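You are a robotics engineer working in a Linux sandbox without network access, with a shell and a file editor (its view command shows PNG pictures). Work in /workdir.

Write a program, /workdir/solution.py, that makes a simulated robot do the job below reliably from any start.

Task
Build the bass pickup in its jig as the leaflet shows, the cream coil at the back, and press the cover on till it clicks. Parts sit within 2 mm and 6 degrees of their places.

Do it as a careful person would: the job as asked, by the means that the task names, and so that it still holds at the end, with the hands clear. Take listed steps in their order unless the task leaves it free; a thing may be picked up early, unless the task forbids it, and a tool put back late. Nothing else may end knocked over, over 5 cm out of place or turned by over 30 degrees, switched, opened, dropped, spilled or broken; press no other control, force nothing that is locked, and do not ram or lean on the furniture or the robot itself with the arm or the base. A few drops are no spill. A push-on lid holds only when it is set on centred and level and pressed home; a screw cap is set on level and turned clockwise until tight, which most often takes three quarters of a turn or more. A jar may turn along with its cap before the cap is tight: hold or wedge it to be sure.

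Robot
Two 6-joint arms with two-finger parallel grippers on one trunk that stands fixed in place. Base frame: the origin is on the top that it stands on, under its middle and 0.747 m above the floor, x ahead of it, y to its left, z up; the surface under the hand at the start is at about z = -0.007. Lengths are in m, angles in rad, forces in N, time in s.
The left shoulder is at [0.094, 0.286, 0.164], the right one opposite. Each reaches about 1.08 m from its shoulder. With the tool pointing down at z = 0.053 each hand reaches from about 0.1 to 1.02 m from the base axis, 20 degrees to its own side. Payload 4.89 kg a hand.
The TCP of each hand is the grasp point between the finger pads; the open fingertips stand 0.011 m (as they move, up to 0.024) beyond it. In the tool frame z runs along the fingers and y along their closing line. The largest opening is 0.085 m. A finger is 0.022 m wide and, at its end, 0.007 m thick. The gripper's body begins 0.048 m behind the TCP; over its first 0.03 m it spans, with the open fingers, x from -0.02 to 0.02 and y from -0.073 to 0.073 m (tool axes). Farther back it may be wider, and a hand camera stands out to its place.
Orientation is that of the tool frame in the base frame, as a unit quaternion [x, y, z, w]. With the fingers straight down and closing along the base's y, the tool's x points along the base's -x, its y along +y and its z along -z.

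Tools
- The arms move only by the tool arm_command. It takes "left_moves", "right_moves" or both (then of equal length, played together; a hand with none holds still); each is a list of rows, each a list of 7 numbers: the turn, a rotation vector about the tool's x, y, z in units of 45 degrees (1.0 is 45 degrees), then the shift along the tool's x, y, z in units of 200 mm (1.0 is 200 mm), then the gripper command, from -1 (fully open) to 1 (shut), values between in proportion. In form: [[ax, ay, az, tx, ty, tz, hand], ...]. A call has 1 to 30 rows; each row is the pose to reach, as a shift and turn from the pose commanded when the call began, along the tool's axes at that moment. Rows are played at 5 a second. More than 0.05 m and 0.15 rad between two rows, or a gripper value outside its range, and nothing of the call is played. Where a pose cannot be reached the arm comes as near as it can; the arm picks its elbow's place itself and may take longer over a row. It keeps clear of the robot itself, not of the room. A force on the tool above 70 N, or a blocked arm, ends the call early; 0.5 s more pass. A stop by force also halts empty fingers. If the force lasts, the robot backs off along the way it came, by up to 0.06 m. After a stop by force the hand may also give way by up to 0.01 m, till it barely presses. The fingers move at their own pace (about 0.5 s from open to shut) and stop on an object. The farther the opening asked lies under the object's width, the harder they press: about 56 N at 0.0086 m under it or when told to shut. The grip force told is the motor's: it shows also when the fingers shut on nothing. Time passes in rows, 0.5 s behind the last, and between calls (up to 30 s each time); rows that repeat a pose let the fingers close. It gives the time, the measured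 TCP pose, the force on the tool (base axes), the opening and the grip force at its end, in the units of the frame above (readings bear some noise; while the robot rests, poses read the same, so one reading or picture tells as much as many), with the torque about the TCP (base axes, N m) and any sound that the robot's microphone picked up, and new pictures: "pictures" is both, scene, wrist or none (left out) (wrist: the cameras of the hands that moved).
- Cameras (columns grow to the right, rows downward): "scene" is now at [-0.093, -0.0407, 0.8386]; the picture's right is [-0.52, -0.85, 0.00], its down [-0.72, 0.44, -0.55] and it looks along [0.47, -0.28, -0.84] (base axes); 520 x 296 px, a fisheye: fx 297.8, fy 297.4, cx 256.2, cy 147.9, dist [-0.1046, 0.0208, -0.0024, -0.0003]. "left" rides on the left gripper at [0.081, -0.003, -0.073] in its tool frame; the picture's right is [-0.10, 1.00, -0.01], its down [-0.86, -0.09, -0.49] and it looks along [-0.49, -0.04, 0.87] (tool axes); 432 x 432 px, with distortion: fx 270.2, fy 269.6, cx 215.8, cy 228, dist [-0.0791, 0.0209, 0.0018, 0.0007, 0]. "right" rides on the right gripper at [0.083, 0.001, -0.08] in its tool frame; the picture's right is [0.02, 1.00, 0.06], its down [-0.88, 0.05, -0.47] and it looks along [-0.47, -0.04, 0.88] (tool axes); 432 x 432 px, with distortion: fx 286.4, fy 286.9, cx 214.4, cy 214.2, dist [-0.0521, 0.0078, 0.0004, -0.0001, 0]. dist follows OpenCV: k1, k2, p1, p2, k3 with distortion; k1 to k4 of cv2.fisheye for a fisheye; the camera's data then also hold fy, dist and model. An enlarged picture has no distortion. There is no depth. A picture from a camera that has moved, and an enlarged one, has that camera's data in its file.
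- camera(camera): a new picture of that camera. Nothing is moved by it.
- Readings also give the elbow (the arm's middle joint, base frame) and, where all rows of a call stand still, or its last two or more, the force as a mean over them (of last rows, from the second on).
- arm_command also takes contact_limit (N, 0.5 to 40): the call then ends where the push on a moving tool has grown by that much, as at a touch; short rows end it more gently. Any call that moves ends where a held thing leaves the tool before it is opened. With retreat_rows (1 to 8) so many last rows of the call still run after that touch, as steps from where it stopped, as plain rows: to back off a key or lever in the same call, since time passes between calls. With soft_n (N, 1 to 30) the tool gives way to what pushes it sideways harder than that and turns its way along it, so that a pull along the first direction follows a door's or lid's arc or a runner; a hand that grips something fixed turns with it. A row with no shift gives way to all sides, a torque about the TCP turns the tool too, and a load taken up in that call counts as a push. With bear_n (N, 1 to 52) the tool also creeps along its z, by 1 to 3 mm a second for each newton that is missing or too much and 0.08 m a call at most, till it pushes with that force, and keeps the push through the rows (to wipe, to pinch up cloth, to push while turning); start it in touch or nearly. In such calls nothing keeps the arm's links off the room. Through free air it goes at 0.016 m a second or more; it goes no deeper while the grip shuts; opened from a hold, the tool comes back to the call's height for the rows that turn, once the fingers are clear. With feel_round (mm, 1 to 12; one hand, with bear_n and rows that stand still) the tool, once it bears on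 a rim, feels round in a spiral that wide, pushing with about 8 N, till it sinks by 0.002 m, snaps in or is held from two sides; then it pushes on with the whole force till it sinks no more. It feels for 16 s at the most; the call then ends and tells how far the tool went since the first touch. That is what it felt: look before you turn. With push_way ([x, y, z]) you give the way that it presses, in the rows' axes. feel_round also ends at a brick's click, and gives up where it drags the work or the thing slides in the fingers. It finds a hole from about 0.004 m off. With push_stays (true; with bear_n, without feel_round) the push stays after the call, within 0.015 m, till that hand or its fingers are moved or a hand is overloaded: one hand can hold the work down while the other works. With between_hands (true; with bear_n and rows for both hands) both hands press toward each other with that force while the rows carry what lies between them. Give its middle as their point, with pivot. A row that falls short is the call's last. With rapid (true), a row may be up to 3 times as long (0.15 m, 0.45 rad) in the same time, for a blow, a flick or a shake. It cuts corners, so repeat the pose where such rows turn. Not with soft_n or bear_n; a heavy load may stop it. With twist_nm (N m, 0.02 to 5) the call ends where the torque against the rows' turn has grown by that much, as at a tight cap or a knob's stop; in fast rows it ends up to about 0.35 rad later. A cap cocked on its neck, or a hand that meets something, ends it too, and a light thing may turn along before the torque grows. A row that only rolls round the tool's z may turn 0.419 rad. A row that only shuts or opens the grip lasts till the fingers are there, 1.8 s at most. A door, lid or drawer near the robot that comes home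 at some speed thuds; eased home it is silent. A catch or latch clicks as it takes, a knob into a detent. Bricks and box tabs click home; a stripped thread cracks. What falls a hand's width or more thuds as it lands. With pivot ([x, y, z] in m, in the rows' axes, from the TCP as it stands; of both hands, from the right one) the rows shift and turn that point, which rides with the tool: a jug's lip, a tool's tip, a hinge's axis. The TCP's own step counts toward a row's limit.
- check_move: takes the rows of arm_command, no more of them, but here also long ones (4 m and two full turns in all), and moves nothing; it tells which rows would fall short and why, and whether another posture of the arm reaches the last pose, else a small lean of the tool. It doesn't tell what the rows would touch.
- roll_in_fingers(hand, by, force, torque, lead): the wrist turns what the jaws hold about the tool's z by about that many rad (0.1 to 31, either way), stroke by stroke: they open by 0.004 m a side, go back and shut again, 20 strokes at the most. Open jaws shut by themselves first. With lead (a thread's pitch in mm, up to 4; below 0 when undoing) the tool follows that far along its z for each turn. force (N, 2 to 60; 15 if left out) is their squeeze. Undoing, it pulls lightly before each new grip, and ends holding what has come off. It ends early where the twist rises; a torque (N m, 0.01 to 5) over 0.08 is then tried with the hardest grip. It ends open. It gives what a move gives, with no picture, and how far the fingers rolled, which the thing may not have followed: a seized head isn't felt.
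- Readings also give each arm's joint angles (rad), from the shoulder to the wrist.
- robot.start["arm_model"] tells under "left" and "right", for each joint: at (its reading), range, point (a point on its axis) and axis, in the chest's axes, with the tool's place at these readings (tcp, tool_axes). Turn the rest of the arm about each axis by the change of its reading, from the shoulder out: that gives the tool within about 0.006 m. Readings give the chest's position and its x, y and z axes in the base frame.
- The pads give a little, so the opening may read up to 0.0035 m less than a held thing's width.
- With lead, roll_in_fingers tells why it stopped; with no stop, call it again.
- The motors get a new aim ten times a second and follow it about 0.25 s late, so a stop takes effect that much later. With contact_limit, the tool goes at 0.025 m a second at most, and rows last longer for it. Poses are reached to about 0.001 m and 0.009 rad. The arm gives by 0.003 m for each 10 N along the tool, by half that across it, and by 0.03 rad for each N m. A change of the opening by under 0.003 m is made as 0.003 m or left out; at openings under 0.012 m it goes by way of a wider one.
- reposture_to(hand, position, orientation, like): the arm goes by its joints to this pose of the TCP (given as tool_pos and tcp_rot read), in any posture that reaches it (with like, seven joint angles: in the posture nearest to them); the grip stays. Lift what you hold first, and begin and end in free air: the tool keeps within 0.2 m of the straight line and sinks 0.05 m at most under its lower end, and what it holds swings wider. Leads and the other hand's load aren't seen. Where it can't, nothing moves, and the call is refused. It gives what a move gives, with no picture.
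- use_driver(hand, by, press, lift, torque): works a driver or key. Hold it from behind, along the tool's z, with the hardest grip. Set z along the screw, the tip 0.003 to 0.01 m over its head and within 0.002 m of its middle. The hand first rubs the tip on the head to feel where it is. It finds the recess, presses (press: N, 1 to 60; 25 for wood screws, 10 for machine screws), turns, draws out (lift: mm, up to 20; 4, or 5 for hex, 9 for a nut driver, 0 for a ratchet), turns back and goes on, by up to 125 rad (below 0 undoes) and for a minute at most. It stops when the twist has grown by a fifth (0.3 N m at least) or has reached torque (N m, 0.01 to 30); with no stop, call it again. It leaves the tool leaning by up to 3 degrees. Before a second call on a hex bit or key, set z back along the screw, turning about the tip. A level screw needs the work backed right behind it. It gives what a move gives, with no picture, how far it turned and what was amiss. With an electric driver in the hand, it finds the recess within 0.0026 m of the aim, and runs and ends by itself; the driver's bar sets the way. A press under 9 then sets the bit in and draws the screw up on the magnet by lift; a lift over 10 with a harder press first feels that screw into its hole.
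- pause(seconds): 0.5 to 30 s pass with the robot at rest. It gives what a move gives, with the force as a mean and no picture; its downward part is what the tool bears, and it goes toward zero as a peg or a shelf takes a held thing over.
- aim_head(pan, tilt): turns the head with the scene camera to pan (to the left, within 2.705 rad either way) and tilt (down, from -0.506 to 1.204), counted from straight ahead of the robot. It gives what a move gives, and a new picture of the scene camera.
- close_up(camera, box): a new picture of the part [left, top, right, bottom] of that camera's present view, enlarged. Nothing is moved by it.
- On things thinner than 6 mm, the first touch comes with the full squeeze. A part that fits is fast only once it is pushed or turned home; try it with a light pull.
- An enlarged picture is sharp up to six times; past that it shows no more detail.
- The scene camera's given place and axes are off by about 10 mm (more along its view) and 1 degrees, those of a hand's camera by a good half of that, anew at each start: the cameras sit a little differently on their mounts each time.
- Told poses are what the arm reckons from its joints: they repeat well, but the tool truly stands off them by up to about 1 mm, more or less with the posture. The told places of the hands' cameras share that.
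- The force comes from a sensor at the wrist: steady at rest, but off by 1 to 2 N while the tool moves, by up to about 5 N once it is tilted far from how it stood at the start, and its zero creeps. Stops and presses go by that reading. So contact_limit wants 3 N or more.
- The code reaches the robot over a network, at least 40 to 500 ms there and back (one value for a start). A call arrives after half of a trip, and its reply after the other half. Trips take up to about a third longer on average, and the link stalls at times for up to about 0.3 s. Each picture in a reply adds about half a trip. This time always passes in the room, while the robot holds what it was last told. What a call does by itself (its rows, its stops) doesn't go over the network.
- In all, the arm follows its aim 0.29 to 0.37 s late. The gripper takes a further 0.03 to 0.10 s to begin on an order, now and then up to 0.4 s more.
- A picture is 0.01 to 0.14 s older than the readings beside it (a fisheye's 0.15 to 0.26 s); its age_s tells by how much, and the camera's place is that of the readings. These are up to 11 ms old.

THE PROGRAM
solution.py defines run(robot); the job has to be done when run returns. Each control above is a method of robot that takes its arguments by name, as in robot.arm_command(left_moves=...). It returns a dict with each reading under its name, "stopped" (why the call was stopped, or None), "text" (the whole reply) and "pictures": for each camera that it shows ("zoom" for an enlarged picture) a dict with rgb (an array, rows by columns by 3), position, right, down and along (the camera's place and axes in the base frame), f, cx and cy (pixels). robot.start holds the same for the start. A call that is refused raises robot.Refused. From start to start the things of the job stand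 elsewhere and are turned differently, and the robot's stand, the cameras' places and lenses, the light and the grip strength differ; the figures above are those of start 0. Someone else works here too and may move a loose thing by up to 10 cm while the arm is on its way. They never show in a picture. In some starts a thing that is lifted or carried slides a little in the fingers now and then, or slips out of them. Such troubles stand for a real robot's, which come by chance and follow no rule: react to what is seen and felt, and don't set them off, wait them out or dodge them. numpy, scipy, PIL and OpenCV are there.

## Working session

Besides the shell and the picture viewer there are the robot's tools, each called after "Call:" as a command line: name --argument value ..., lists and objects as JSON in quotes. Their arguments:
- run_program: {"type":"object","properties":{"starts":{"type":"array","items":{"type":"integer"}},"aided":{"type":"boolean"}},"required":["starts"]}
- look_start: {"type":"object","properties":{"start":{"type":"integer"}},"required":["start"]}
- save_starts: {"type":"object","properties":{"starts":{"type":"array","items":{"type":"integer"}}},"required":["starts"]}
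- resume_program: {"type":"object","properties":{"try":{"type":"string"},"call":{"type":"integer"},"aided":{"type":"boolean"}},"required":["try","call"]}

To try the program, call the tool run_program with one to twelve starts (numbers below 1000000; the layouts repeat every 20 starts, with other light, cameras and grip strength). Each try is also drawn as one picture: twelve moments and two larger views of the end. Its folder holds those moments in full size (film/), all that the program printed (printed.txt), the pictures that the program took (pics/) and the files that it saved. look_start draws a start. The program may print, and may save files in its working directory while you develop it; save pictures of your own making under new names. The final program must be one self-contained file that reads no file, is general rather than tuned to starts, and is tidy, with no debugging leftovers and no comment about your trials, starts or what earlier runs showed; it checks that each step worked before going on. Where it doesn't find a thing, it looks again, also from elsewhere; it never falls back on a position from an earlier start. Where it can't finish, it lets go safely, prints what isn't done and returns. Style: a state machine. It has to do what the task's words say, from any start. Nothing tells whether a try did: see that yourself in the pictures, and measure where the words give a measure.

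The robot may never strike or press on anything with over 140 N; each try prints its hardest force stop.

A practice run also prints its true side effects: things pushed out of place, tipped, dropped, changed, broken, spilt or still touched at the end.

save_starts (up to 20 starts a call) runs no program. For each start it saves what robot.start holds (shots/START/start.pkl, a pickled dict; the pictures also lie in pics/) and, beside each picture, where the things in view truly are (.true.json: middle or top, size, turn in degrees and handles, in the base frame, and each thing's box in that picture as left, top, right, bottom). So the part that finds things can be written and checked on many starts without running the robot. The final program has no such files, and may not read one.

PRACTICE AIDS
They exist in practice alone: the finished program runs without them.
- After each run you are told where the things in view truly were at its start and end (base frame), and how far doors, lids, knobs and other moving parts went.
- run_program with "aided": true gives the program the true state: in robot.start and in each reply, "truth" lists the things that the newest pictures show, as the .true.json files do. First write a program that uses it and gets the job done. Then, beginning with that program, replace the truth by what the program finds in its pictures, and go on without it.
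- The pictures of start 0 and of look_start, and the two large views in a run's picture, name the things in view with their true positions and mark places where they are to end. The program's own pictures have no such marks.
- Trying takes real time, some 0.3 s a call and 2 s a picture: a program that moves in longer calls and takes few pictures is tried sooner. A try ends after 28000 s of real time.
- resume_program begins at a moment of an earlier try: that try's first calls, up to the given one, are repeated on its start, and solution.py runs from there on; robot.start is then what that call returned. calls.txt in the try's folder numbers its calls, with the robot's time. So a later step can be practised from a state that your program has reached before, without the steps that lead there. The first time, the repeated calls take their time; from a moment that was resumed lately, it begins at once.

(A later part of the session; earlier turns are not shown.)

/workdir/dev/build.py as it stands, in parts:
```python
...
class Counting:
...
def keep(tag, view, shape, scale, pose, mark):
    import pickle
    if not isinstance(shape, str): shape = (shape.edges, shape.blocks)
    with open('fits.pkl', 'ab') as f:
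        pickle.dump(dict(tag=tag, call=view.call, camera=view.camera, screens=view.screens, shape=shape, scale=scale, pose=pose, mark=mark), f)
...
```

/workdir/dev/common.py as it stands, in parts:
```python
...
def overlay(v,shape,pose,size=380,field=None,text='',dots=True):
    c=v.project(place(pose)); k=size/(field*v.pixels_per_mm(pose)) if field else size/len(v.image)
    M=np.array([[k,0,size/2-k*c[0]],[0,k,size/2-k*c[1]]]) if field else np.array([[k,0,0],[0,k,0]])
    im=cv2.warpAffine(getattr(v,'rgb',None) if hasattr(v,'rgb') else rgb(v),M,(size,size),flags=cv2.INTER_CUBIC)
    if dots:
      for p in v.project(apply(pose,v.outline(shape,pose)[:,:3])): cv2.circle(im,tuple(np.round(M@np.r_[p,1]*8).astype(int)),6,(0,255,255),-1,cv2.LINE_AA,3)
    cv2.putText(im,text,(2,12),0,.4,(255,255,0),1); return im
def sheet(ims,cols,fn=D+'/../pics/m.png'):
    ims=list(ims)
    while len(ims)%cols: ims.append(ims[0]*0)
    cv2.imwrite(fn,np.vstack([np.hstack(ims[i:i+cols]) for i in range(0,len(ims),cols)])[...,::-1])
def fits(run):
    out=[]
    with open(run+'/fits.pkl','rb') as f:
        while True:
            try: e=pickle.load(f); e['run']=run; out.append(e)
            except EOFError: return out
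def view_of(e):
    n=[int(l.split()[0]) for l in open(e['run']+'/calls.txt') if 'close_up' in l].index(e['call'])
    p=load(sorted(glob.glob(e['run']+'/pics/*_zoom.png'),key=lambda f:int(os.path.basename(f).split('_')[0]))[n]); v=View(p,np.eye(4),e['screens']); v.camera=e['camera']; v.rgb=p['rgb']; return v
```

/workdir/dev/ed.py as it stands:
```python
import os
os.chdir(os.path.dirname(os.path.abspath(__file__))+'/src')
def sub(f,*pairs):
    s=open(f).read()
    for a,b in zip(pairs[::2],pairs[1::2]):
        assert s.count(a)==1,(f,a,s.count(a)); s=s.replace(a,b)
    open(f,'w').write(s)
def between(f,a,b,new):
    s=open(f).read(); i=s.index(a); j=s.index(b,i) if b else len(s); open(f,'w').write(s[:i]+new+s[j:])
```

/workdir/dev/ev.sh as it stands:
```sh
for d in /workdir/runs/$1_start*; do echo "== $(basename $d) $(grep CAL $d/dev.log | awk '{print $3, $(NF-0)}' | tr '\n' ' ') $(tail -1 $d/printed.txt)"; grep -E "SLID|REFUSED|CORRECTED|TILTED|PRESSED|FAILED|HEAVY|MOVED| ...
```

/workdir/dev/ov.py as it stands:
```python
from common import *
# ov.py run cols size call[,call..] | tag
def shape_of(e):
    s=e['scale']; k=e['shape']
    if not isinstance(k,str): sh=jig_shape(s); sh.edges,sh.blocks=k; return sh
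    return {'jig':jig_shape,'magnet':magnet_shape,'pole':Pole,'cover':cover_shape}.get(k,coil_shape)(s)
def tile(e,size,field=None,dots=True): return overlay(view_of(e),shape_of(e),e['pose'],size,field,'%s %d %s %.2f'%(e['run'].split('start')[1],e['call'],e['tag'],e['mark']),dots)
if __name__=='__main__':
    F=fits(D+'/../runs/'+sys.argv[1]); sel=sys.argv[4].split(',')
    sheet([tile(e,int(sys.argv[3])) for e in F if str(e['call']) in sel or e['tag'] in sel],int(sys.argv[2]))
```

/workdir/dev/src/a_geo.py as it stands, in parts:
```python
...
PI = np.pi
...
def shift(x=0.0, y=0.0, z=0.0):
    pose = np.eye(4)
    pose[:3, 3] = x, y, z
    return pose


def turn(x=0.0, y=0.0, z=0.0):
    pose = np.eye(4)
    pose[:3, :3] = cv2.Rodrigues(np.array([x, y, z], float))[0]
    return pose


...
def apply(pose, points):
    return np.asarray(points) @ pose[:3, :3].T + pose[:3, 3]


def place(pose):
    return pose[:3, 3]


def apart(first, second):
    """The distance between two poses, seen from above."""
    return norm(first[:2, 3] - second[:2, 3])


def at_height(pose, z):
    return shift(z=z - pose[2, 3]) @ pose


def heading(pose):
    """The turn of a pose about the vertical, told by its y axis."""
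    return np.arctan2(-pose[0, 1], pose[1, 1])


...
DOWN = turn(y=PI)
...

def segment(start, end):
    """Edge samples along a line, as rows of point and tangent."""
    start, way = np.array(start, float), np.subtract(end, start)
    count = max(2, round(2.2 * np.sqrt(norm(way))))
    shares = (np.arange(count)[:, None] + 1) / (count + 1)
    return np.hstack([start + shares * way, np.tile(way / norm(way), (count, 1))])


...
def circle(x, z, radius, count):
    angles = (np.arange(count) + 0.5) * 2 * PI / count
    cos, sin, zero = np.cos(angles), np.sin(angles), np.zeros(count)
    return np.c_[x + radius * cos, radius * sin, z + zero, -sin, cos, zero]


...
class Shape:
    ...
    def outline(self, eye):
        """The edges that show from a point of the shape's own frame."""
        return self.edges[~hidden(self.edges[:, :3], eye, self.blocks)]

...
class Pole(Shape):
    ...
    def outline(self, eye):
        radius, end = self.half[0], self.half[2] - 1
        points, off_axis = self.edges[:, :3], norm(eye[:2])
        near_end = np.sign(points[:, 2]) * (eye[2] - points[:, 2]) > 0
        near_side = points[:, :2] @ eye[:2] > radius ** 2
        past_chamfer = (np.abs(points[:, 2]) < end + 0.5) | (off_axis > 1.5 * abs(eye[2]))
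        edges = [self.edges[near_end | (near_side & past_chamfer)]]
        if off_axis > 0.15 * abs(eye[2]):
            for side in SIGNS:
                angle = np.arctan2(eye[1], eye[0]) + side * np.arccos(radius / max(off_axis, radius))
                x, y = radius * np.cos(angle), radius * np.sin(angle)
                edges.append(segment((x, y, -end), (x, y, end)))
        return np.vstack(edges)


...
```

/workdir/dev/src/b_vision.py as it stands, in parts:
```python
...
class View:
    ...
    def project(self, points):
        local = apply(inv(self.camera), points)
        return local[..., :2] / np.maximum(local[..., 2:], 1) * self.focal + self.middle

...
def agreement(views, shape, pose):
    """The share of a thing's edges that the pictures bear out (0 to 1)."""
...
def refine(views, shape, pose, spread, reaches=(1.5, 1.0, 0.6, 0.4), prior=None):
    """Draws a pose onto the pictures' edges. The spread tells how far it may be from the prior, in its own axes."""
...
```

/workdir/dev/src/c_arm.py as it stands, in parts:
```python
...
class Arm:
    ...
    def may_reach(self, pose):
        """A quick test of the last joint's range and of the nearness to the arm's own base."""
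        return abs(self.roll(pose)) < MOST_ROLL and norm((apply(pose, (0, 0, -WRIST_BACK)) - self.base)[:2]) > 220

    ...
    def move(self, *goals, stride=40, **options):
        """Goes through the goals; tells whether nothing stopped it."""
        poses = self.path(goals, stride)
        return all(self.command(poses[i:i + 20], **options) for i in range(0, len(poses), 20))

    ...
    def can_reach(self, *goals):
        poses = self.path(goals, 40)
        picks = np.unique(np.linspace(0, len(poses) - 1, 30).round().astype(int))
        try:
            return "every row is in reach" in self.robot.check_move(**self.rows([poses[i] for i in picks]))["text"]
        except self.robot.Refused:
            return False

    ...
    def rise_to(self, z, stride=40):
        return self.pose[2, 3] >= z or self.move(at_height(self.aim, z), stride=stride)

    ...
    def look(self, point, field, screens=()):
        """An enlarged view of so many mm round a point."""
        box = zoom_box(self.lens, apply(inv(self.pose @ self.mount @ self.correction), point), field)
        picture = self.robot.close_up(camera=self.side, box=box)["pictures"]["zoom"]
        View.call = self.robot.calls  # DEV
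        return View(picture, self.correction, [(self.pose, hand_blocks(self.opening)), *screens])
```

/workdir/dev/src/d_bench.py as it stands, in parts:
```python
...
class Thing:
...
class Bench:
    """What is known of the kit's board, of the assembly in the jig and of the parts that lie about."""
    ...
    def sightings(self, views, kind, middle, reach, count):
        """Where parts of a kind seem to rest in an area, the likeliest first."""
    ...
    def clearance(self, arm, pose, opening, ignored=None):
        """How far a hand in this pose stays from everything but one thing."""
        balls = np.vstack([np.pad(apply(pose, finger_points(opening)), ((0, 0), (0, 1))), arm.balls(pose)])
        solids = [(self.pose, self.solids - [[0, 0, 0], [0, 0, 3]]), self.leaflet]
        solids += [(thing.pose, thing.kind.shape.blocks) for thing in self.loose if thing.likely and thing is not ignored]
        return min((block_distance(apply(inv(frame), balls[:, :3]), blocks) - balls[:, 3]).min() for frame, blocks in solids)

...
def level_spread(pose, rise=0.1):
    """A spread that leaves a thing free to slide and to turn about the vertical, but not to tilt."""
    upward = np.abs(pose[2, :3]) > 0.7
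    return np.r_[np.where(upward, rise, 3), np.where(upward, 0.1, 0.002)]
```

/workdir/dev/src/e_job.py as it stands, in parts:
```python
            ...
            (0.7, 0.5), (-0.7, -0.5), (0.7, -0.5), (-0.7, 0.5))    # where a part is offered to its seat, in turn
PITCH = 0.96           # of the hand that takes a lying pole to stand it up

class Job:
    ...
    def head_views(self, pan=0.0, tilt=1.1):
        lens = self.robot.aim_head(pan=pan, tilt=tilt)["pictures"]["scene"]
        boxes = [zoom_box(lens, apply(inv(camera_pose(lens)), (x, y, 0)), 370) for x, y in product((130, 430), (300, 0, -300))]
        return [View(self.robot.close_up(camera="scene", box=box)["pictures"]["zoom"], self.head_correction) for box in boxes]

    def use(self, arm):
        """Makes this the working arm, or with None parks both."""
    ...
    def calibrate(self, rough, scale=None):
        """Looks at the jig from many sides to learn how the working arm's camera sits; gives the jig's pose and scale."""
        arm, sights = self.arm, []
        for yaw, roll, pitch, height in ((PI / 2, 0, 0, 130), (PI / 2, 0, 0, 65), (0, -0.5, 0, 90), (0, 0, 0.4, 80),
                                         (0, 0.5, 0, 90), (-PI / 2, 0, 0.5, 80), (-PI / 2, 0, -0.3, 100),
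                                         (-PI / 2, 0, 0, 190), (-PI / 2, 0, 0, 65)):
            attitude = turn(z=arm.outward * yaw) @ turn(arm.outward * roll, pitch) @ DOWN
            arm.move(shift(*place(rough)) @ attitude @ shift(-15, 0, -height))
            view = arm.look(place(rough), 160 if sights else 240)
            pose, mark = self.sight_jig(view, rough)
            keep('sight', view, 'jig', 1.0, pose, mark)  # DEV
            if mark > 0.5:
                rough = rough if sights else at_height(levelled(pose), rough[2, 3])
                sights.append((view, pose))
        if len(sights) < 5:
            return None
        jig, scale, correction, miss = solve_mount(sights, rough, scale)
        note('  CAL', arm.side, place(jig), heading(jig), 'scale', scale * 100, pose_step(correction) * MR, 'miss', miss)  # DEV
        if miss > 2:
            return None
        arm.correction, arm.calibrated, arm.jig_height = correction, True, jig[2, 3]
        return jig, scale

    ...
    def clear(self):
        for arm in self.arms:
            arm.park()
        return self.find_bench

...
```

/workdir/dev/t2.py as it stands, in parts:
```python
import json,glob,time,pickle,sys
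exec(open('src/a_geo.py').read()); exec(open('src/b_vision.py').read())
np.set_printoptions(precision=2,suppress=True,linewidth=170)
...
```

```bash
cd /workdir; cat > dev/lg.sh <<'E'
awk -v a=$2 -v b=$3 '$1>=a && $1<=b' /workdir/runs/$1/dev.log | grep -vE "${4:-xxxx}" | sed -E "s/stopped in row.*(tool got|force|opened)/STOP/; s/ +/ /g; s/'contact_limit'/cl/" | cut -c1-170
E
sh dev/lg.sh 013_start4 40 95 "cmd r [12] |STATE"; echo; sh dev/lg.sh 013_start1 44 79 "cmd r [12] |STATE"
```

```text
40 tri 0.47 0.65 0.62
40 tilt [-0.11 -0.06 0.41 0.71 0.22 -1.14] 0.65 
40 second [135.67 218.56 13.98] moved [-1.14 -0.62 1.48] foot 6.65 uv [-180.25 -61.56] 0.75
41 cmd r 3 [137. 219.1 62.8] err [ 0.05 -0.04 -0.12 -0.06 0.15 0.6 ] F [-0.4, -0.2, 0.2] open 21.3 0.0 t 77.5
42 cmd r 7 [136.3 219. 36.4] err [-0.38 -0.68 0.23 0.18 0.8 0.2 ] F [0.3, -0.2, 0.0] open 21.3 0.0 {cl: 5} t 79.6
43 cmd r 3 [136.2 218.7 36.5] err [ 0.04 -0.31 0.05 0.18 0.8 0.2 ] F [0.2, -0.4, 0.4] open 11.6 65.6 t 81.1
44 cmd r 3 [136. 218.3 77.6] err [ 0.41 -0.06 0.25 0.18 0.8 0.2 ] F [-0.3, 0.1, -0.6] open 11.1 65.4 t 82.4
45 cmd r 8 [220.7 45. 77.4] err [ 0.4 -0.53 0.2 0.18 0.8 0.2 ] F [0.2, 0.2, -0.7] open 11.1 65.2 t 84.6
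46 hold still [ 0.23 0.05 0.01 -0.11 -1. 2.06] 0.61 free [-0.3 0.04 0.83 -0.58 7.22 3.12] 0.65
47 jig [ 0.14 -0.66 -0. -0.01 -0. 1.25] 0.78
48 cmd r 3 [219.3 45. 58.1] err [-0.14 0.25 -0.12 0.18 0.8 0.2 ] F [0.7, 0.3, -0.6] open 11.1 65.6 t 86.3
50 hold still [ 0.04 -0.01 0.01 -0.11 -1.44 8.82] 0.67 free [ -0.43 0.01 1.27 -0.48 -13.1 10.42] 0.74
52 cmd r 5 [219.5 45.4 50.9] err [-0.57 -0. -7.53 0.18 0.8 0.2 ] F [0.0, 0.6, 0.5] open 11.1 66.0 {cl: 4} STOP t 89.6
52 inserted [-0.55 0.01 7.03] REFUSED
54 hold still [ 0.03 0.12 0.01 -0.11 -0.93 4.95] 0.74 free [-0.53 0.1 0.8 -0.55 8.38 5.75] 0.79
56 cmd r 5 [219.4 45.2 51. ] err [-0.37 0.24 -7.64 0.32 -4.16 -3.33] F [0.2, 0.5, 0.5] open 11.1 66.0 {cl: 4} STOP t 92.9
56 inserted [-0.39 -0.24 7.14] REFUSED
58 hold still [-0.03 0.2 0. -0.1 -0.69 2.3 ] 0.74 free [-0.52 0.21 0.71 -0.48 8.87 2.96] 0.74
60 cmd r 5 [220.6 44.3 51.3] err [-0.02 -0.64 -7.94 0.16 -1.34 -3.33] F [-0.7, 0.2, 0.6] open 11.1 65.1 {cl: 4} STOP t 96.1
60 inserted [0.74 0.63 7.44] REFUSED
62 hold still [ 0.13 0.22 0.01 -0.09 -0.76 1.28] 0.77 free [-0.19 0.22 0.47 -0.41 4.53 1.25] 0.79
64 cmd r 5 [219.7 45.5 51.1] err [-0.04 0.33 -7.75 0.32 -4.16 -3.33] F [0.1, 0.1, 0.2] open 11.1 65.8 {cl: 4} STOP t 99.5
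64 inserted [-0.75 -0.33 7.25] REFUSED
66 hold still [-0.11 -0.04 -0. -0.04 0.62 2.29] 0.78 free [-0.37 -0.02 0.36 -0.19 6.43 3.1 ] 0.79
68 cmd r 5 [220.7 44.6 51.2] err [ 0.39 -0. -7.85 0.39 -2.17 -0.73] F [0.0, -0.3, 1.0] open 11.1 65.9 {cl: 4} STOP t 102.7
68 inserted [0.43 0.59 7.35] REFUSED
70 hold still [ 0.29 -0.07 0.01 -0.05 -1.13 2.43] 0.73 free [-0.43 -0.09 1.14 -0.16 8.99 3.17] 0.82
72 cmd r 5 [219.7 44.7 50.9] err [-0.13 -0.28 -7.57 0.53 -5. -0.73] F [0.0, 0.2, -0.3] open 11.1 65.5 {cl: 4} STOP t 106.2
72 inserted [-0.14 -0.31 7.06] REFUSED
74 hold still [-0.34 0.03 -0. -0.04 0.19 1.59] 0.77 free [-0.69 -0. 0.46 -0.1 6.95 1.19] 0.78
76 cmd r 5 [219.8 43.6 51.2] err [-0.07 0.38 -7.86 0.39 -2.17 -0.73] F [-0.2, -0.4, 0.5] open 11.1 65.7 {cl: 4} STOP t 109.3
76 inserted [ 1.36 -0.38 7.36] REFUSED
78 hold still [-0.11 0.11 0. -0.01 -0.49 -0.7 ] 0.8 free [-0.37 0.12 0.37 -0.1 4.18 -0.35] 0.8
80 cmd r 5 [219.9 46.9 51. ] err [-0.44 -0.01 -7.66 0.53 -5. -0.73] F [-0.3, 0.4, 0.6] open 11.1 65.9 {cl: 4} STOP t 112.7
80 inserted [-1.85 0.02 7.16] REFUSED
82 hold still [ 0.49 0. 0.02 -0.03 -0.52 -0.17] 0.77 free [-0.08 0.02 0.92 -0.04 11.11 0.64] 0.81
84 cmd r 5 [221.1 43.9 51.4] err [ 0.09 -0.33 -8.08 0.39 -2.17 -0.73] F [-0.1, -0.5, 0.9] open 11.1 65.2 {cl: 4} STOP t 116.0
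84 inserted [0.84 0.83 7.58] REFUSED
86 hold still [-0. -0.02 0.01 -0.04 -1.05 0.96] 0.76 free [-0.43 -0.03 0.6 -0.12 5.54 1.16] 0.79
88 cmd r 5 [220.2 45. 43.8] err [ 0.24 -0.61 -0.48 0.53 -5. -0.73] F [-0.5, 0.5, 0.4] open 11.1 66.0 {cl: 4} t 119.9
88 inserted [-0.42 0.1 -0.02] 
89 cmd r 3 [220. 45.1 42.8] err [ 0.09 -0.35 0.57 0.09 3.48 -0.73] F [-0.1, 0.9, 0.0] open 18.1 0.2 t 121.4
90 cmd r 3 [219.7 44.7 63.3] err [ 0.56 -0. 0.07 0.09 3.48 -0.73] F [-0.3, 0.3, -0.4] open 18.1 0.0 t 122.7
92 cmd r 3 [219.5 45.7 76.9] err [-0.46 0.08 -0.22 -1.25 1.99 -0.73] F [-0.2, -0.1, 0.1] open 85.3 0.1 t 125.2
93 jig [ 0.03 -0.42 0. -0. 0.03 1.19] 0.79
94 VERIFY magnet [ 0.06 0.12 -0.37 -0.63 48.46 7. ] 0.87 True
95 plan right cost 0.11 gap 5 yaw 97.1 lean -0.0 refused 0

44 cmd r 3 [159.3 185.9 80.1] err [ 0.02 0.3 0.4 0.27 -0.07 3.1 ] F [0.5, 0.5, -0.5] open 11.6 23.2 t 86.0
45 cmd r 8 [235.8 17.4 80.1] err [ 0.14 -0.11 -0. -1.06 -4.23 -1.81] F [0.4, 1.1, 0.0] open 11.6 22.9 t 88.3
46 hold still [-0.14 -0.27 -0.01 0.04 0.75 3.44] 0.7 free [ 0.33 -0.27 -0.77 0.07 -9.27 3.87] 0.73
47 jig [ 0.12 0.05 -0. 0.01 -0. -0.14] 0.73
48 cmd r 3 [235.9 17.7 61.1] err [-0.24 -0.43 -0.42 -0.95 -3.81 -1.63] F [0.5, 0.0, 0.8] open 11.6 23.0 t 90.3
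50 hold still [ 0.13 0.34 0. 0.01 -0.79 -2.34] 0.62 free [ -1.6 0.34 -0.34 -0.34 -56.33 2.11] 0.63
52 cmd r 5 [235.7 17.5 54.2] err [-0.22 0.13 -8.13 -0.95 -3.81 -1.63] F [0.4, 0.6, 1.0] open 11.6 22.8 {cl: 4} STOP t 94.1
52 inserted [-0.18 -0.12 7.63] REFUSED
54 hold still [-0.24 -0.35 -0.01 0.03 0.43 0.83] 0.63 free [-0.1 -0.35 -0.28 0.16 -2.82 0.72] 0.63
56 cmd r 5 [236.3 17.6 53.9] err [-0.01 -0.83 -7.82 -0.95 -3.81 -1.63] F [0.4, 0.4, 0.4] open 11.6 22.7 {cl: 4} STOP t 98.1
56 inserted [0.03 0.83 7.32] REFUSED
58 hold still [ 0.05 -0.08 -0. 0.02 1.82 0.51] 0.65 free [ 0.17 -0.09 -0.16 0.07 3.5 0.36] 0.66
60 cmd r 5 [235.2 17. 53.7] err [-0.28 0.25 -7.61 -0.95 -3.81 -1.63] F [0.5, 0.8, 0.3] open 11.6 22.4 {cl: 4} STOP t 101.6
60 inserted [ 0.46 -0.24 7.11] REFUSED
62 hold still [ 0.15 0.37 -0. -0.11 1.26 -0.18] 0.64 free [ 0.37 0.39 -0.2 -0.43 1.93 -0.08] 0.66
64 cmd r 5 [235.2 18.4 53.8] err [-0.41 0.48 -7.71 -0.95 -3.81 -1.63] F [0.2, 1.0, 1.7] open 11.6 22.8 {cl: 4} STOP t 105.2
64 inserted [-1.08 -0.48 7.21] REFUSED
66 hold still [-0.02 -0.25 0. 0. -0.77 1.38] 0.63 free [ 0.11 -0.24 -0.35 -0.02 -9.1 1.3 ] 0.64
68 cmd r 5 [236.2 17.1 54. ] err [ 0.3 -0.03 -7.92 0.39 -2.33 -1.63] F [-0.1, 0.5, 0.6] open 11.6 23.1 {cl: 4} STOP t 108.8
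68 inserted [0.37 0.66 7.42] REFUSED
70 hold still [-0.08 0.08 -0. -0.01 -0.67 -1.49] 0.64 free [ 0.22 0.09 0.86 -0.17 -45. -0.9 ] 0.67
72 cmd r 5 [235.3 17.7 46.5] err [-0.29 -0.32 -0.41 -0.95 -3.81 -1.63] F [0.4, 0.4, 1.1] open 11.6 22.4 {cl: 4} t 113.2
72 inserted [-0.28 -0.28 -0.09] 
73 cmd r 3 [235.3 17.7 46.4] err [-0.26 -0.28 -0.27 -0.95 -3.81 -1.63] F [0.5, 0.1, 0.9] open 18.4 0.0 t 114.8
74 cmd r 3 [235. 17.1 66.3] err [ 0.24 0.08 -0.17 -0.95 -3.81 -1.63] F [0.3, 0.7, 0.0] open 18.4 0.1 t 116.2
76 cmd r 3 [235.2 17.2 79.6] err [ 0.12 -0.13 -0.28 -0.95 -3.81 -1.63] F [0.7, 0.3, 0.4] open 85.2 0.1 t 118.9
77 jig [ 0.15 0. -0. 0. -0.05 0.4 ] 0.67
78 VERIFY magnet [ 0.57 -0.12 0.69 0.26 26.69 7.65] 0.78 True
79 plan right cost 0.0 gap 5 yaw 63.02 lean -0.0 refused 0
```

```bash
cd /workdir; sh dev/lg.sh 013_start6 42 67 "STATE"; echo;  sh dev/lg.sh 013_start6 177 192 "STATE"; echo; sh dev/lg.sh 013_start8 44 57 "STATE"; echo; sh dev/lg.sh 013_start1 279 285
```

```text
42 cmd r 3 [225.6 252. 69.1] err [-0.03 -0.01 0.09 1.34 1.35 1.13] F [0.4, 0.4, 0.8] open 22.3 0.8 t 86.5
43 cmd r 7 [225.8 251.3 43.3] err [ 0.19 -0.58 -0.13 -1.45 0.34 -1.75] F [0.0, -0.2, 0.8] open 22.3 0.1 {cl: 5} t 88.8
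44 cmd r 3 [225.8 251.4 43.5] err [ 0.02 -0.39 -0.28 -1.45 0.34 -1.75] F [0.3, 0.4, 0.8] open 11.5 88.0 t 90.5
45 cmd r 3 [225.7 251.1 84.9] err [ 0.31 -0.26 -0.23 -1.45 0.34 -1.75] F [0.2, 0.4, -0.5] open 11.5 87.6 t 92.0
46 cmd r 8 [313.2 72.2 85. ] err [ 0.48 0.09 -0.1 -1.45 0.34 -1.75] F [0.0, 0.6, -0.3] open 11.5 87.8 t 94.5
47 hold still [ 0.43 0.05 0. -0.03 -0.17 -1.25] 0.74 free [ 0.73 0.07 -0.44 -0.25 -6.69 -0.69] 0.76
48 jig [-0.14 0.1 -0. 0.01 0. -0.62] 0.66
49 cmd r 3 [313. 72.8 65. ] err [-0.43 0.37 0.16 -1.45 0.34 -1.75] F [0.0, 0.0, 0.1] open 11.5 87.5 t 97.1
50 cmd r 2 [314. 72.7 61.3] err [-0.22 -0.61 -0.14 -1.45 0.34 -1.75] F [0.0, -0.1, -0.4] open 11.5 87.6 {cl: 5} t 98.4
51 hold still [-0.56 -0.01 -0.01 -0.06 -0.34 -1.79] 0.72 free [ -2.09 0.07 1.01 0.07 -95.8 -4.4 ] 0.82
51 SLID
52 cmd r 2 [313.5 77.8 61.2] err [-0.9 -0.64 -2.9 2.77 -9.77 -3.92] F [0.9, 0.7, 7.4] open 11.5 87.6 t 100.4
53 cmd r 6 [313.5 77.6 61.4] err [ 0.2 -0.61 -12.14 -0.2 -7.11 -4.06] F [-0.5, 0.5, 0.9] open 11.5 88.2 {cl: 4} STOP t 101.8
53 inserted [-1.13 0.61 11.58] REFUSED
54 cmd r 1 [313.3 77.6 65.4] err [ 0.09 0.21 -0. -3.38 9.52 7.65] F [0.0, 0.4, -0.9] open 11.5 87.9 t 102.9
55 hold still [ 0.38 -0.16 0. 0.03 0.62 -0.43] 0.39 free [ 2. -0.24 0.85 0.09 36.92 2.18] 0.75
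55 SLID
56 cmd r 3 [313.1 73.3 58. ] err [ 0.51 0. -0.38 -1.2 14.23 2.21] F [-0.6, 0.4, 0.7] open 11.5 87.8 t 105.0
57 cmd r 5 [313.3 73.6 55.7] err [ 0.64 -0.23 -7.18 -1.2 14.23 2.21] F [0.0, 0.4, 1.3] open 11.5 88.1 {cl: 4} STOP t 106.7
57 inserted [0.51 0.21 6.72] REFUSED
58 cmd r 1 [313.2 73.4 59.5] err [ 0.24 -0.06 0.59 -1.1 13.1 2.04] F [-0.2, 0.2, -1.2] open 11.5 88.0 t 107.8
59 hold still [-0.27 0.06 -0. -0.02 0.15 -0.81] 0.6 free [-0.64 0.02 -0.62 -0.09 40.69 -1.14] 0.73
59 SLID
60 cmd r 1 [313.2 72.8 58.2] err [ 0.05 -0.02 0.06 -2.81 5.22 3.51] F [0.4, 0.1, 0.0] open 11.5 88.3 t 109.5
61 cmd r 5 [313.5 73.2 51.2] err [-0.14 -0.29 -2.05 -3.86 3.21 3.15] F [-0.6, 0.0, 1.6] open 11.5 87.8 {cl: 4} STOP t 111.7
61 inserted [0.47 0.27 1.55] 
62 cmd r 3 [313.4 73.2 51.2] err [-0.19 -0.16 -0.01 -3.86 3.21 3.15] F [-0.6, 0.2, 0.7] open 18.4 0.0 t 113.6
63 cmd r 3 [313.3 73.5 70.7] err [-0.13 -0.09 0.49 -3.86 3.21 3.15] F [-0.4, 0.1, -0.3] open 18.4 0.1 t 115.1
64 cmd r 1 [313.2 72.8 82.9] err [ 0.59 0.1 -0.08 -3.86 3.21 3.15] F [0.0, 0.1, -0.2] open 18.4 0.2 t 116.2
65 cmd r 3 [313.3 72.8 82.8] err [ 0.51 -0.01 0.03 -3.86 3.21 3.15] F [0.1, 0.1, -0.3] open 85.2 0.0 t 118.1
66 jig [-0.07 0.06 -0. 0.01 -0.05 0.12] 0.67
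67 VERIFY magnet [ 0.49 -0.07 0.41 -0.21 31.95 0.5 ] 0.82 True

177 cmd r 8 [471.2 -50.2 50.2] err [-0.63 0.14 -0.02 3.72 0.3 -0.32] F [0.0, 0.4, 0.3] open 19.9 0.2 {cl: 5} t 263.4
178 cmd r 3 [471.3 -50.2 50.4] err [-0.5 0.04 -0.21 3.72 0.3 -0.32] F [0.1, 0.6, 0.6] open 9.2 88.1 t 265.3
179 cmd r 4 [470.7 -50.6 98.6] err [ 0.22 -0.01 -0.2 3.72 0.3 -0.32] F [0.1, 0.6, -0.7] open 9.2 87.7 t 267.0
180 cmd r 9 [325.8 66.3 98.3] err [-0.62 -0.11 0.3 -0.29 5.35 1.42] F [0.9, 0.0, -0.2] open 9.2 87.7 t 269.7
181 hold still [-0.13 0.04 -0.01 -1.12 0.26 -0. ] 0.67 free [ 0.35 0.02 -0.63 -4.86 4.24 -0. ] 0.69
182 jig [-0.01 -0.06 0. 0. -0.02 4.53] 0.49
183 cmd r 1 [326.1 66.3 91.8] err [-0.5 -0.42 0.03 -1.6 3.33 1.28] F [0.3, 0.3, -0.2] open 9.2 87.6 t 272.0
184 cmd r 2 [326.3 65.2 87.6] err [ 0.55 -0.45 0.23 -1.6 3.33 1.28] F [0.3, 0.3, 0.1] open 9.2 87.7 {cl: 5} t 273.3
185 hold still [ 0.32 0.3 0.01 -1.33 2.63 0. ] 0.62 free [-2.28 0.17 2.3 -3.66 67.76 -0.04] 0.7
185 SLID
186 cmd r 2 [326.3 65.8 86.1] err [ 0.18 -0.26 -1.93 -0.01 2.29 5.6 ] F [0.4, -0.7, 4.5] open 9.2 88.0 t 275.2
187 cmd r 9 [326.3 65.7 86.1] err [ -0.77 -0.15 -18.71 -0.01 2.07 5.04] F [0.5, 0.4, 1.3] open 9.2 87.9 {cl: 8} STOP t 276.7
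187 inserted [ 0.47 0.24 23.41] REFUSED
187 CORRECTED -2.65
188 cmd r 1 [326.3 66. 90.1] err [-0.04 -0.19 0. -0.01 2.07 5.04] F [0.6, 0.5, -0.1] open 9.2 87.8 t 277.8
189 hold still [-0.11 -0.23 -0. -0.37 -1.12 0. ] 0.51 free [ 0.87 -0.2 -0.41 -1.18 -57.07 -0. ] 0.73
189 SLID
190 cmd r 2 [325.1 65. 86.8] err [-0.02 0.94 -0.05 2.11 3.36 -0.23] F [0.6, 0.5, 0.2] open 9.2 87.3 t 279.8
191 cmd r 9 [325.3 65.5 70.1] err [-0.36 0.6 -0.15 3.38 1.69 -0.22] F [0.0, 0.3, 0.7] open 9.2 87.5 {cl: 8} t 282.5
191 inserted [-0.44 -0.59 4.85] 
192 cmd r 3 [325.3 65.5 70.1] err [-0.31 0.51 -0.13 1.89 3.02 -0.21] F [0.1, 0.2, 0.6] open 16.8 0.1 t 284.0

44 cmd r 3 [277.4 231.1 44.5] err [ 0.32 -0.15 -0.14 1.63 1.42 3.42] F [0.2, -0.1, 0.5] open 11.5 27.8 t 84.1
45 cmd r 3 [277.2 231. 85.7] err [ 0.45 0.03 -0.12 2.92 -0.11 3.42] F [0.0, 0.2, -1.2] open 11.5 28.4 t 85.5
46 cmd r 8 [311.2 40.6 85.5] err [-0.33 0.02 0.2 -2.65 1.57 -1.52] F [0.3, 0.5, -1.1] open 11.5 27.3 t 88.1
47 hold still [-0.58 -0.16 -0.01 0.02 0.5 -1.36] 0.82 free [-0.4 -0.15 -0.51 0.15 -1.16 -0.98] 0.87
48 jig [-0.06 -0.14 0. 0. -0.01 -0.65] 0.79
49 cmd r 3 [311.6 40.5 66.2] err [ 0.4 -0.62 0.01 -1.06 -0.08 -2.69] F [0.1, 0.1, 0.0] open 11.5 27.2 t 90.1
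50 cmd r 2 [310.7 40.7 62.9] err [ 0.28 0.26 -0.69 -1.06 -0.08 -2.69] F [0.2, 0.0, -0.2] open 11.5 27.7 {cl: 5} t 91.3
51 hold still [-0.08 0.26 -0.01 -0.04 1.2 -1.87] 0.83 free [ 0.11 0.26 0.86 -0.19 -32.31 -1.7 ] 0.9
51 SLID
52 cmd r 1 [311.6 41.8 59.8] err [-0.34 -0.27 0.04 2.12 -2.16 -0.4 ] F [0.1, -1.0, -0.2] open 11.5 27.6 t 92.7
53 cmd r 5 [311.4 42.1 54.2] err [-0.55 -0.09 -3.47 1.91 -1.94 -0.36] F [0.6, -0.4, 0.5] open 11.5 27.6 {cl: 4} STOP t 94.4
53 inserted [-0.66 0.08 2.95] REFUSED
54 cmd r 2 [311.2 41.3 62.5] err [ 0.33 0.06 -0.13 1.91 -1.94 -0.36] F [0.2, 0.1, -0.9] open 11.5 27.9 t 95.6
55 hold still [-0.35 -0.16 -0. 0.01 -1.2 -0.81] 0.71 free [-0.27 -0.13 -1.6 0.14 31. -0.08] 0.8
55 SLID
56 cmd r 1 [311. 41. 60.9] err [ 0.06 0.09 0.56 -1.15 2.1 -0.36] F [0.2, 0.3, -0.6] open 11.5 28.1 t 97.0
57 cmd r 5 [311.1 41.1 53.3] err [ 0.01 0.03 -0.94 0.29 0.4 -0.32] F [0.5, 0.1, 0.9] open 11.5 28.0 {cl: 4} t 98.8
57 inserted [-0.03 0. 0.44] 

279 tri -0.22 0.52 0.52
279 tilt [ 0.06 0.06 -0.16 -2.03 1.6 0.06] 0.52 
279 second [249.89 -65.06 18.44] moved [-0.51 0.2 0.18] foot 0.0 uv [82.47 5.71] 0.73
280 cmd r 3 [250.3 -64.9 76.9] err [-0.15 0.24 -0.07 -0.22 2.23 -3.11] F [0.1, 0.6, 1.2] open 19.2 0.0 t 350.7
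281 cmd r 8 [249.7 -64.8 46.7] err [-0.05 0.32 -0.66 -0.66 1.82 -3.11] F [0.8, 0.8, 0.8] open 19.2 0.1 {cl: 5} t 353.1
282 cmd r 3 [249.6 -64.8 46.7] err [ 0.04 0.3 -0.46 -0.66 1.82 -3.11] F [0.5, 0.6, 1.2] open 8.8 23.2 t 354.7
283 cmd r 4 [249.3 -65.1 95. ] err [ 0.46 0.3 -0.3 -0.66 1.82 -3.11] F [0.4, 1.0, 0.5] open 0.0 17.8 t 356.2
283 STATE dropped pole 2 of the black coil
284 cmd r 3 [249.3 -65. 95. ] err [ 0.26 0.28 -0.21 -0.66 1.82 -3.11] F [0.6, 1.4, 0.8] open 16.0 0.1 t 357.8
285 cmd r 3 [249.2 -65.2 114.7] err [ 0.47 0.21 0.09 -0.66 1.82 -3.11] F [0.4, 0.4, -0.2] open 16.0 0.0 t 359.1
285 STATE survey pole 2 of the black coil
```

```bash
cd /workdir/dev
python - <<'E'
from ed import *
between('e_job.py','''        for yaw, roll, pitch, height in (''','''            view = arm.look(place(rough), 160''','''        for yaw, roll, pitch, *offset in CALIBRATION_STATIONS:
            attitude = turn(z=arm.outward * yaw) @ turn(arm.outward * roll, pitch) @ DOWN
            arm.move(shift(*place(rough)) @ attitude @ shift(*np.multiply(offset, (1, arm.outward, -1))))
''')
sub('e_job.py','''PITCH = 0.96 ''','''CALIBRATION_STATIONS = (    # the tool's yaw, roll and pitch, then its offset from the jig along x and y and its distance
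    (PI / 2, 0, 0, -15, 0, 130), (PI / 2, 0, 0, -15, -60, 110), (PI / 2, 0, 0, -15, 0, 65), (0, -0.5, 0, -15, 0, 90),
    (0, 0, 0, -15, -65, 100), (0, 0, 0.4, -15, 0, 80), (0, 0, 0, -15, 65, 100), (0, 0.5, 0, -15, 0, 90),
    (-PI / 2, 0, 0.5, -15, 0, 80), (-PI / 2, 0, -0.3, -15, 0, 100), (-PI / 2, 0, 0, 60, 0, 150),
    (-PI / 2, 0, 0, -55, 0, 190), (-PI / 2, 0, 0, -15, 60, 110), (-PI / 2, 0, 0, -15, 0, 65))
PITCH = 0.96 ''','if len(sights) < 5:','if len(sights) < 9:')
E
cat > x3.py <<'E'

class Drop(Job):
    n=0
    def carry(self):
        arm,b,t=self.arm,self.bench,self.target; self.n+=1
        p=at_height(t.pose,b.board_top); way=place(b.pose)-place(p); way[2]=0; way*=(25 if self.n<10 else norm(way)-12*(self.n-10))/norm(way)
        if t.kind.name=='cover': way*=0
        g=shift(*way)@arm.aim
        if self.n>=10: arm.move(g)
        if t.kind.is_pole and self.n not in (4,5,11): g=g@shift(z=30)@turn(y=.35)@shift(z=-30); arm.move(g)
        arm.width=85; arm.move(g,stride=8); p=shift(*way)@p
        t.mark=0; t.pose=shift(*way)@t.pose; b.loose.append(t)
        for yaw,dx,h in ((0,0,60),(0,-45,115),(1.2,0,80),(-1.0,-30,190)):
            s=shift(*place(p))@turn(z=heading(arm.aim if yaw==0 else g)+yaw)@DOWN@shift(dx,0,-h)
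            if arm.may_reach(s) and b.clearance(arm,s,85)>5 and arm.can_reach(s):
                arm.move(s); keep('multi',arm.look(place(p),t.kind.field+(50 if h<150 else 140),b.screens),t.kind.name,b.scale,p,0)
        arm.rise_to(150)
        b.steps.remove(self.step); self.visits.clear()
        if b.steps: return self.choose
        self.use(None)
        for v in self.head_views(): v.call=self.robot.calls; keep('head',v,'jig',b.scale,b.pose,0)
def run(robot):
    Drop(Counting(robot)).run()
E
cd ..; python dev/build.py dev/x3.py
```

```text
1475 lines
```

Call:
run_program --starts '[4,22,26,28]'

```text
start 4: the program ran to its end; ended at 426 s after 405 calls; force stops 0; side effects: pickup pole3 was dropped, not set down; picture: runs/014_start4/film.png
truly, at the start (base frame, m): bar magnet middle [0.136, 0.219, 0.013], turned -84.0 degrees; cream coil middle [0.198, 0.225, 0.01], turned -84.0 degrees; black coil middle [0.259, 0.231, 0.01], turned -84.0 degrees; pickup cover middle [0.331, 0.038, 0.015], turned 174.0 degrees; blue band t-shirt middle [0.612, 0.476, 0.033], its own corners (two of the hem, then the upper outer ends) [[0.592, 0.587, -0.007], [0.636, 0.462, -0.007], [0.48, 0.556, -0.007], [0.667, 0.554, -0.007]], the middle of its top edge [0.594, 0.348, -0.005], 13% lying open; pickup leaflet middle [0.539, 0.077, 0.124], turned -84.0 degrees; folded band t-shirt middle [0.882, 0.553, 0.021], turned -173.0 degrees; folded band t-shirt middle [0.875, 0.546, 0.001], turned -176.0 degrees; pickup kit board middle [0.263, 0.05, 0.005], turned -84.0 degrees
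truly, at the end (base frame, m): bar magnet middle [0.138, 0.219, 0.013], turned -84.0 degrees; cream coil middle [0.197, 0.224, 0.01], turned -84.0 degrees; black coil middle [0.259, 0.23, 0.01], turned -84.0 degrees; pickup cover middle [0.331, 0.038, 0.015], turned 174.0 degrees

start 22: the program ran to its end; ended at 623 s after 386 calls; force stops 0; side effects: none; picture: runs/014_start22/film.png
truly, at the start (base frame, m): bar magnet middle [0.253, 0.156, 0.021], turned 87.0 degrees; cream coil middle [0.316, 0.152, 0.017], turned -93.0 degrees; black coil middle [0.418, 0.055, 0.017], turned 113.0 degrees; pole piece middle [0.477, -0.19, 0.022], turned -7.0 degrees; pole piece middle [0.415, -0.171, 0.022], turned -33.0 degrees; pickup cover middle [0.45, -0.087, 0.022], turned 88.0 degrees; pickup leaflet middle [0.631, -0.051, 0.131], turned -93.0 degrees; blue band t-shirt middle [0.766, 0.332, 0.04], its own corners (two of the hem, then the upper outer ends) [[0.763, 0.445, 0.0], [0.787, 0.314, 0.0], [0.648, 0.432, 0.0], [0.832, 0.401, -0.001]], the middle of its top edge [0.727, 0.209, 0.001], 13% lying open; pickup base plate middle [0.311, -0.032, 0.03], turned -93.0 degrees; pickup kit board middle [0.354, -0.035, 0.012], turned -93.0 degrees
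truly, at the end (base frame, m): bar magnet middle [0.253, 0.156, 0.021], turned 89.0 degrees; cream coil middle [0.316, 0.152, 0.017], turned -93.0 degrees; black coil middle [0.417, 0.054, 0.017], turned 113.0 degrees; pole piece middle [0.222, -0.283, 0.022], turned 0.0 degrees; pole piece middle [0.477, -0.189, 0.022], turned -7.0 degrees; pole piece middle [0.387, -0.14, 0.015], turned 48.0 degrees; pickup cover middle [0.45, -0.087, 0.022], turned 89.0 degrees

start 26: the program ran to its end; ended at 397 s after 348 calls; force stops 0; side effects: none; picture: runs/014_start26/film.png
truly, at the start (base frame, m): bar magnet middle [0.225, 0.252, 0.02], turned -84.0 degrees; cream coil middle [0.289, 0.259, 0.016], turned -84.0 degrees; black coil middle [0.364, 0.198, 0.016], turned 71.0 degrees; pole piece middle [0.438, -0.075, 0.022], turned -41.0 degrees; pole piece middle [0.471, -0.05, 0.022], turned 64.0 degrees; pole piece middle [0.515, 0.085, 0.022], turned 63.0 degrees; pickup cover middle [0.437, 0.095, 0.022], turned 38.0 degrees; pickup leaflet middle [0.634, 0.107, 0.13], turned -84.0 degrees; pickup kit board middle [0.357, 0.078, 0.011], turned -84.0 degrees; pickup base plate middle [0.313, 0.073, 0.029], turned -84.0 degrees
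truly, at the end (base frame, m): bar magnet middle [0.226, 0.252, 0.02], turned -83.0 degrees; cream coil middle [0.29, 0.251, 0.016], turned -84.0 degrees; black coil middle [0.363, 0.197, 0.016], turned 71.0 degrees; pole piece middle [0.436, -0.074, 0.022], turned -45.0 degrees; pole piece middle [0.435, -0.026, 0.014], turned 63.0 degrees; pole piece middle [0.27, -0.226, 0.014], turned -167.0 degrees; pole piece middle [0.324, 0.075, 0.036], turned 63.0 degrees; pickup cover middle [0.436, 0.095, 0.022], turned 38.0 degrees

start 28: the program ran to its end; ended at 398 s after 349 calls; force stops 0; side effects: none; picture: runs/014_start28/film.png
truly, at the start (base frame, m): bar magnet middle [0.277, 0.232, 0.022], turned 81.0 degrees; cream coil middle [0.296, 0.16, 0.018], turned -120.0 degrees; black coil middle [0.392, 0.219, 0.018], turned -97.0 degrees; pole piece middle [0.379, -0.023, 0.023], turned -103.0 degrees; pickup cover middle [0.427, 0.084, 0.023], turned 66.0 degrees; pickup leaflet middle [0.633, 0.016, 0.132], turned -96.0 degrees; pickup base plate middle [0.311, 0.041, 0.031], turned -97.0 degrees; blue band t-shirt middle [0.789, 0.376, 0.041], its own corners (two of the hem, then the upper outer ends) [[0.793, 0.488, 0.001], [0.809, 0.356, 0.0], [0.678, 0.483, 0.0], [0.86, 0.44, 0.0]], the middle of its top edge [0.743, 0.255, 0.002], 13% lying open
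truly, at the end (base frame, m): bar magnet middle [0.276, 0.232, 0.022], turned 79.0 degrees; cream coil middle [0.293, 0.159, 0.018], turned -125.0 degrees; black coil middle [0.392, 0.219, 0.018], turned -97.0 degrees; pole piece middle [0.359, -0.008, 0.022], turned -108.0 degrees; pole piece middle [0.337, -0.271, 0.023], turned -17.0 degrees; pole piece middle [0.195, -0.193, 0.016], turned 130.0 degrees; pickup cover middle [0.427, 0.084, 0.023], turned 66.0 degrees
```

```bash
cd /workdir/dev; grep CAL ../runs/014_start*/dev.log ../runs/013_start4/dev.log; cat > v1.py <<'E'
from ov import *
ims=[]
for st in (4,22,26,28):
  F=fits('../runs/014_start%d'%st); last=None
  for e in F:
    if e['tag']=='multi' and e['shape']=='pole':
        if last is None or norm(last-e['pose'])>1: ims.append(tile(e,200,None,False))
        last=e['pose']
sheet(ims,8)
E
python v1.py
```

```text
../runs/014_start22/dev.log:43   CAL right [310.1  -31.78  24.47] -1.63 scale 102.57 [ -3.39   1.31 -12.48   5.35   9.06  -5.82] miss 0.23
../runs/014_start22/dev.log:197   CAL left [310.31 -32.1   24.21] -1.63 scale 102.57 [-1.53  1.78 -5.49 -5.66  3.9   2.6 ] miss 0.24
../runs/014_start26/dev.log:43   CAL right [313.13  73.13  23.69] -1.47 scale 104.45 [ 2.4   1.56 -3.14  6.43  7.14 -4.23] miss 0.32
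../runs/014_start28/dev.log:43   CAL right [311.05  40.69  25.69] -1.69 scale 103.97 [-4.51  5.78  9.6  -8.3  -8.56  6.28] miss 0.26
../runs/014_start4/dev.log:43   CAL right [220.18  45.08  17.63] -1.47 scale 101.22 [ 0.58 -1.77  2.56  6.55 -1.51 12.23] miss 0.33
../runs/014_start4/dev.log:195   CAL left [220.08  45.4   17.33] -1.47 scale 101.22 [ 1.15  1.62 -6.62 -0.44 -0.96 -1.57] miss 0.32
../runs/013_start4/dev.log:33   CAL right [220.14  45.26  17.7 ] -1.45 scale 101.21 [ -0.89  -2.39   2.85   3.7   10.19 -11.86] miss 0.39
../runs/013_start4/dev.log:234   CAL left [220.23  45.17  17.59] -1.47 scale 101.21 [ 1.28  1.3  -6.14 -2.17 -1.93 -2.72] miss 0.27
```

View /workdir/pics/m.png

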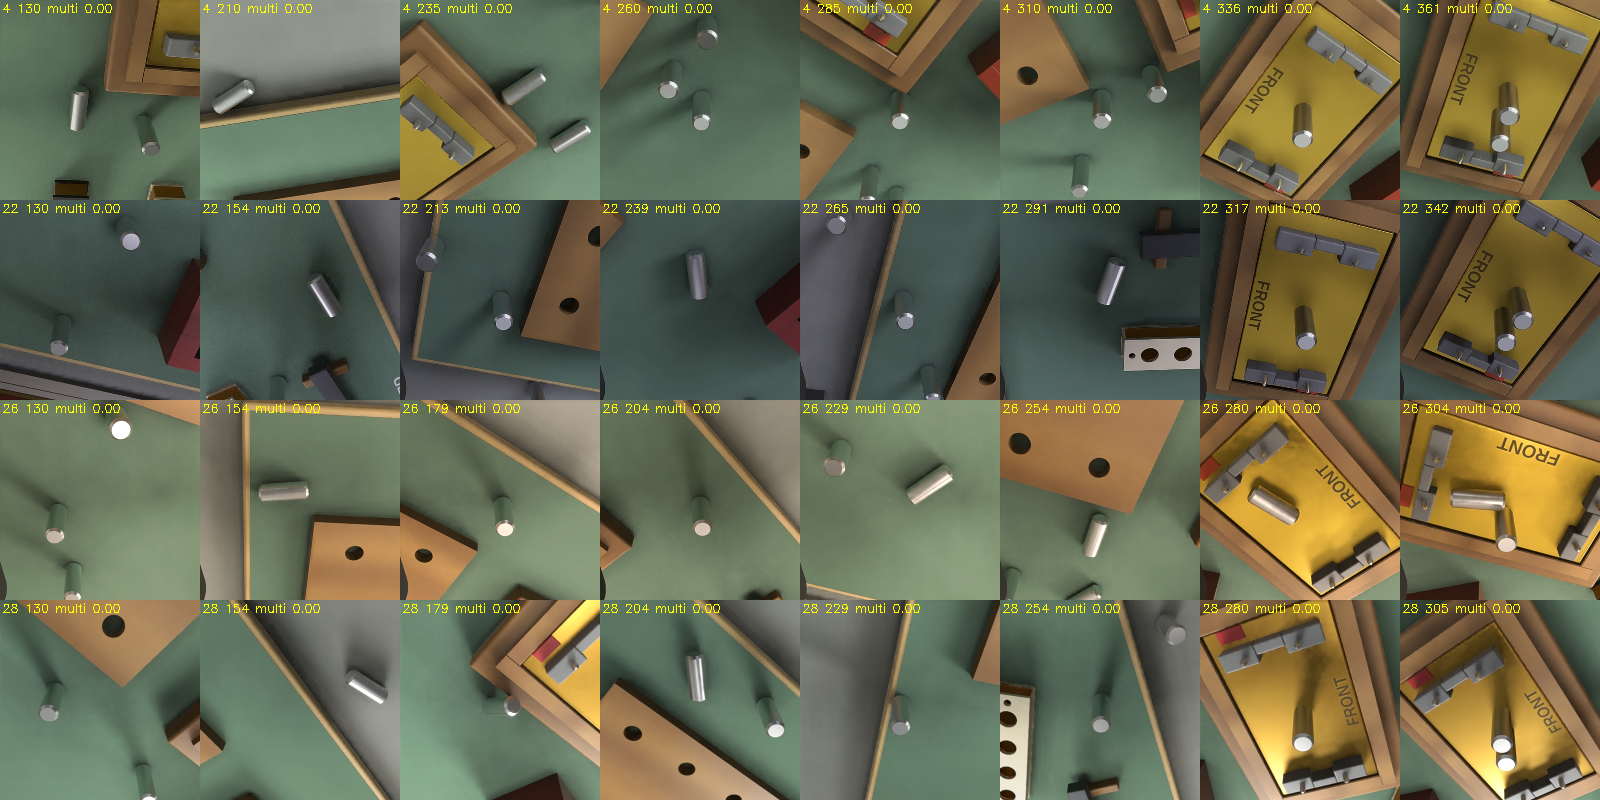

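```bash
cd /workdir/dev; python - <<'E'
from ed import *
sub('a_geo.py','''def segment(start, end):''','''def segment(start, end, density=2.2):''','round(2.2 * np.sqrt','round(density * np.sqrt',
'segment((x, y, -end), (x, y, end)))','segment((x, y, -end), (x, y, end), 5.5 * off_axis / norm(eye)))',
'''        edges = [self.edges[near_end | (near_side & past_chamfer)]]
''','''        edges = [self.edges[near_end | (near_side & past_chamfer)][::1 + (off_axis > abs(eye[2]))]]
''')
E
cat > pb0.py <<'E'
from ov import *
G=[]; ims=[]
for st in (4,22,26,28):
  F=fits('../runs/014_start%d'%st); H=[e for e in F if e['tag']=='head'][0]; b=Bench(H['pose'],H['scale']); k=b.steps[3].kind; sh=k.shape
  groups=[]
  for e in F:
    if e['tag']=='multi' and e['shape']=='pole':
        if not groups or norm(groups[-1][0]['pose']-e['pose'])>1: groups.append([])
        groups[-1].append(e)
  for g in groups:
    V=[view_of(e) for e in g]; c=[]
    for v in V[:3]:
        for t in b.sightings([v],k,place(g[0]['pose']),55,8):
            p=refine(V,sh,t.pose,level_spread(t.pose,1)); c.append(Thing(k,p,np.mean(sorted(agreement([w],sh,p) for w in V)[-3:])))
    acc=[]
    for t in sorted(c,key=lambda t:-t.mark):
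        if all(apart(t.pose,a.pose)>11 for a in acc) and t.mark>.45: acc.append(t)
    G.append((st,g,[(a.pose,a.mark) for a in acc]))
    im=overlay(V[0],sh,g[0]['pose'],200,None,str(len(G)-1),False)
    for i,a in enumerate(acc):
        for q in V[0].project(apply(a.pose,V[0].outline(sh,a.pose)[::2,:3]))*200/len(V[0].image): cv2.circle(im,tuple(q.astype(int)),0,(255,0,0),-1)
        q=V[0].project(place(a.pose))*200/len(V[0].image); cv2.putText(im,'%d:%d'%(i,a.mark*100),tuple(np.clip(q+10,10,160).astype(int)),0,.4,(0,255,255),1)
    ims.append(im)
sheet(ims,8); pickle.dump(G,open('pg.pkl','wb'))
E
time python pb0.py
```

```text
real	0m33.451s
user	0m33.466s
sys	0m0.099s
```

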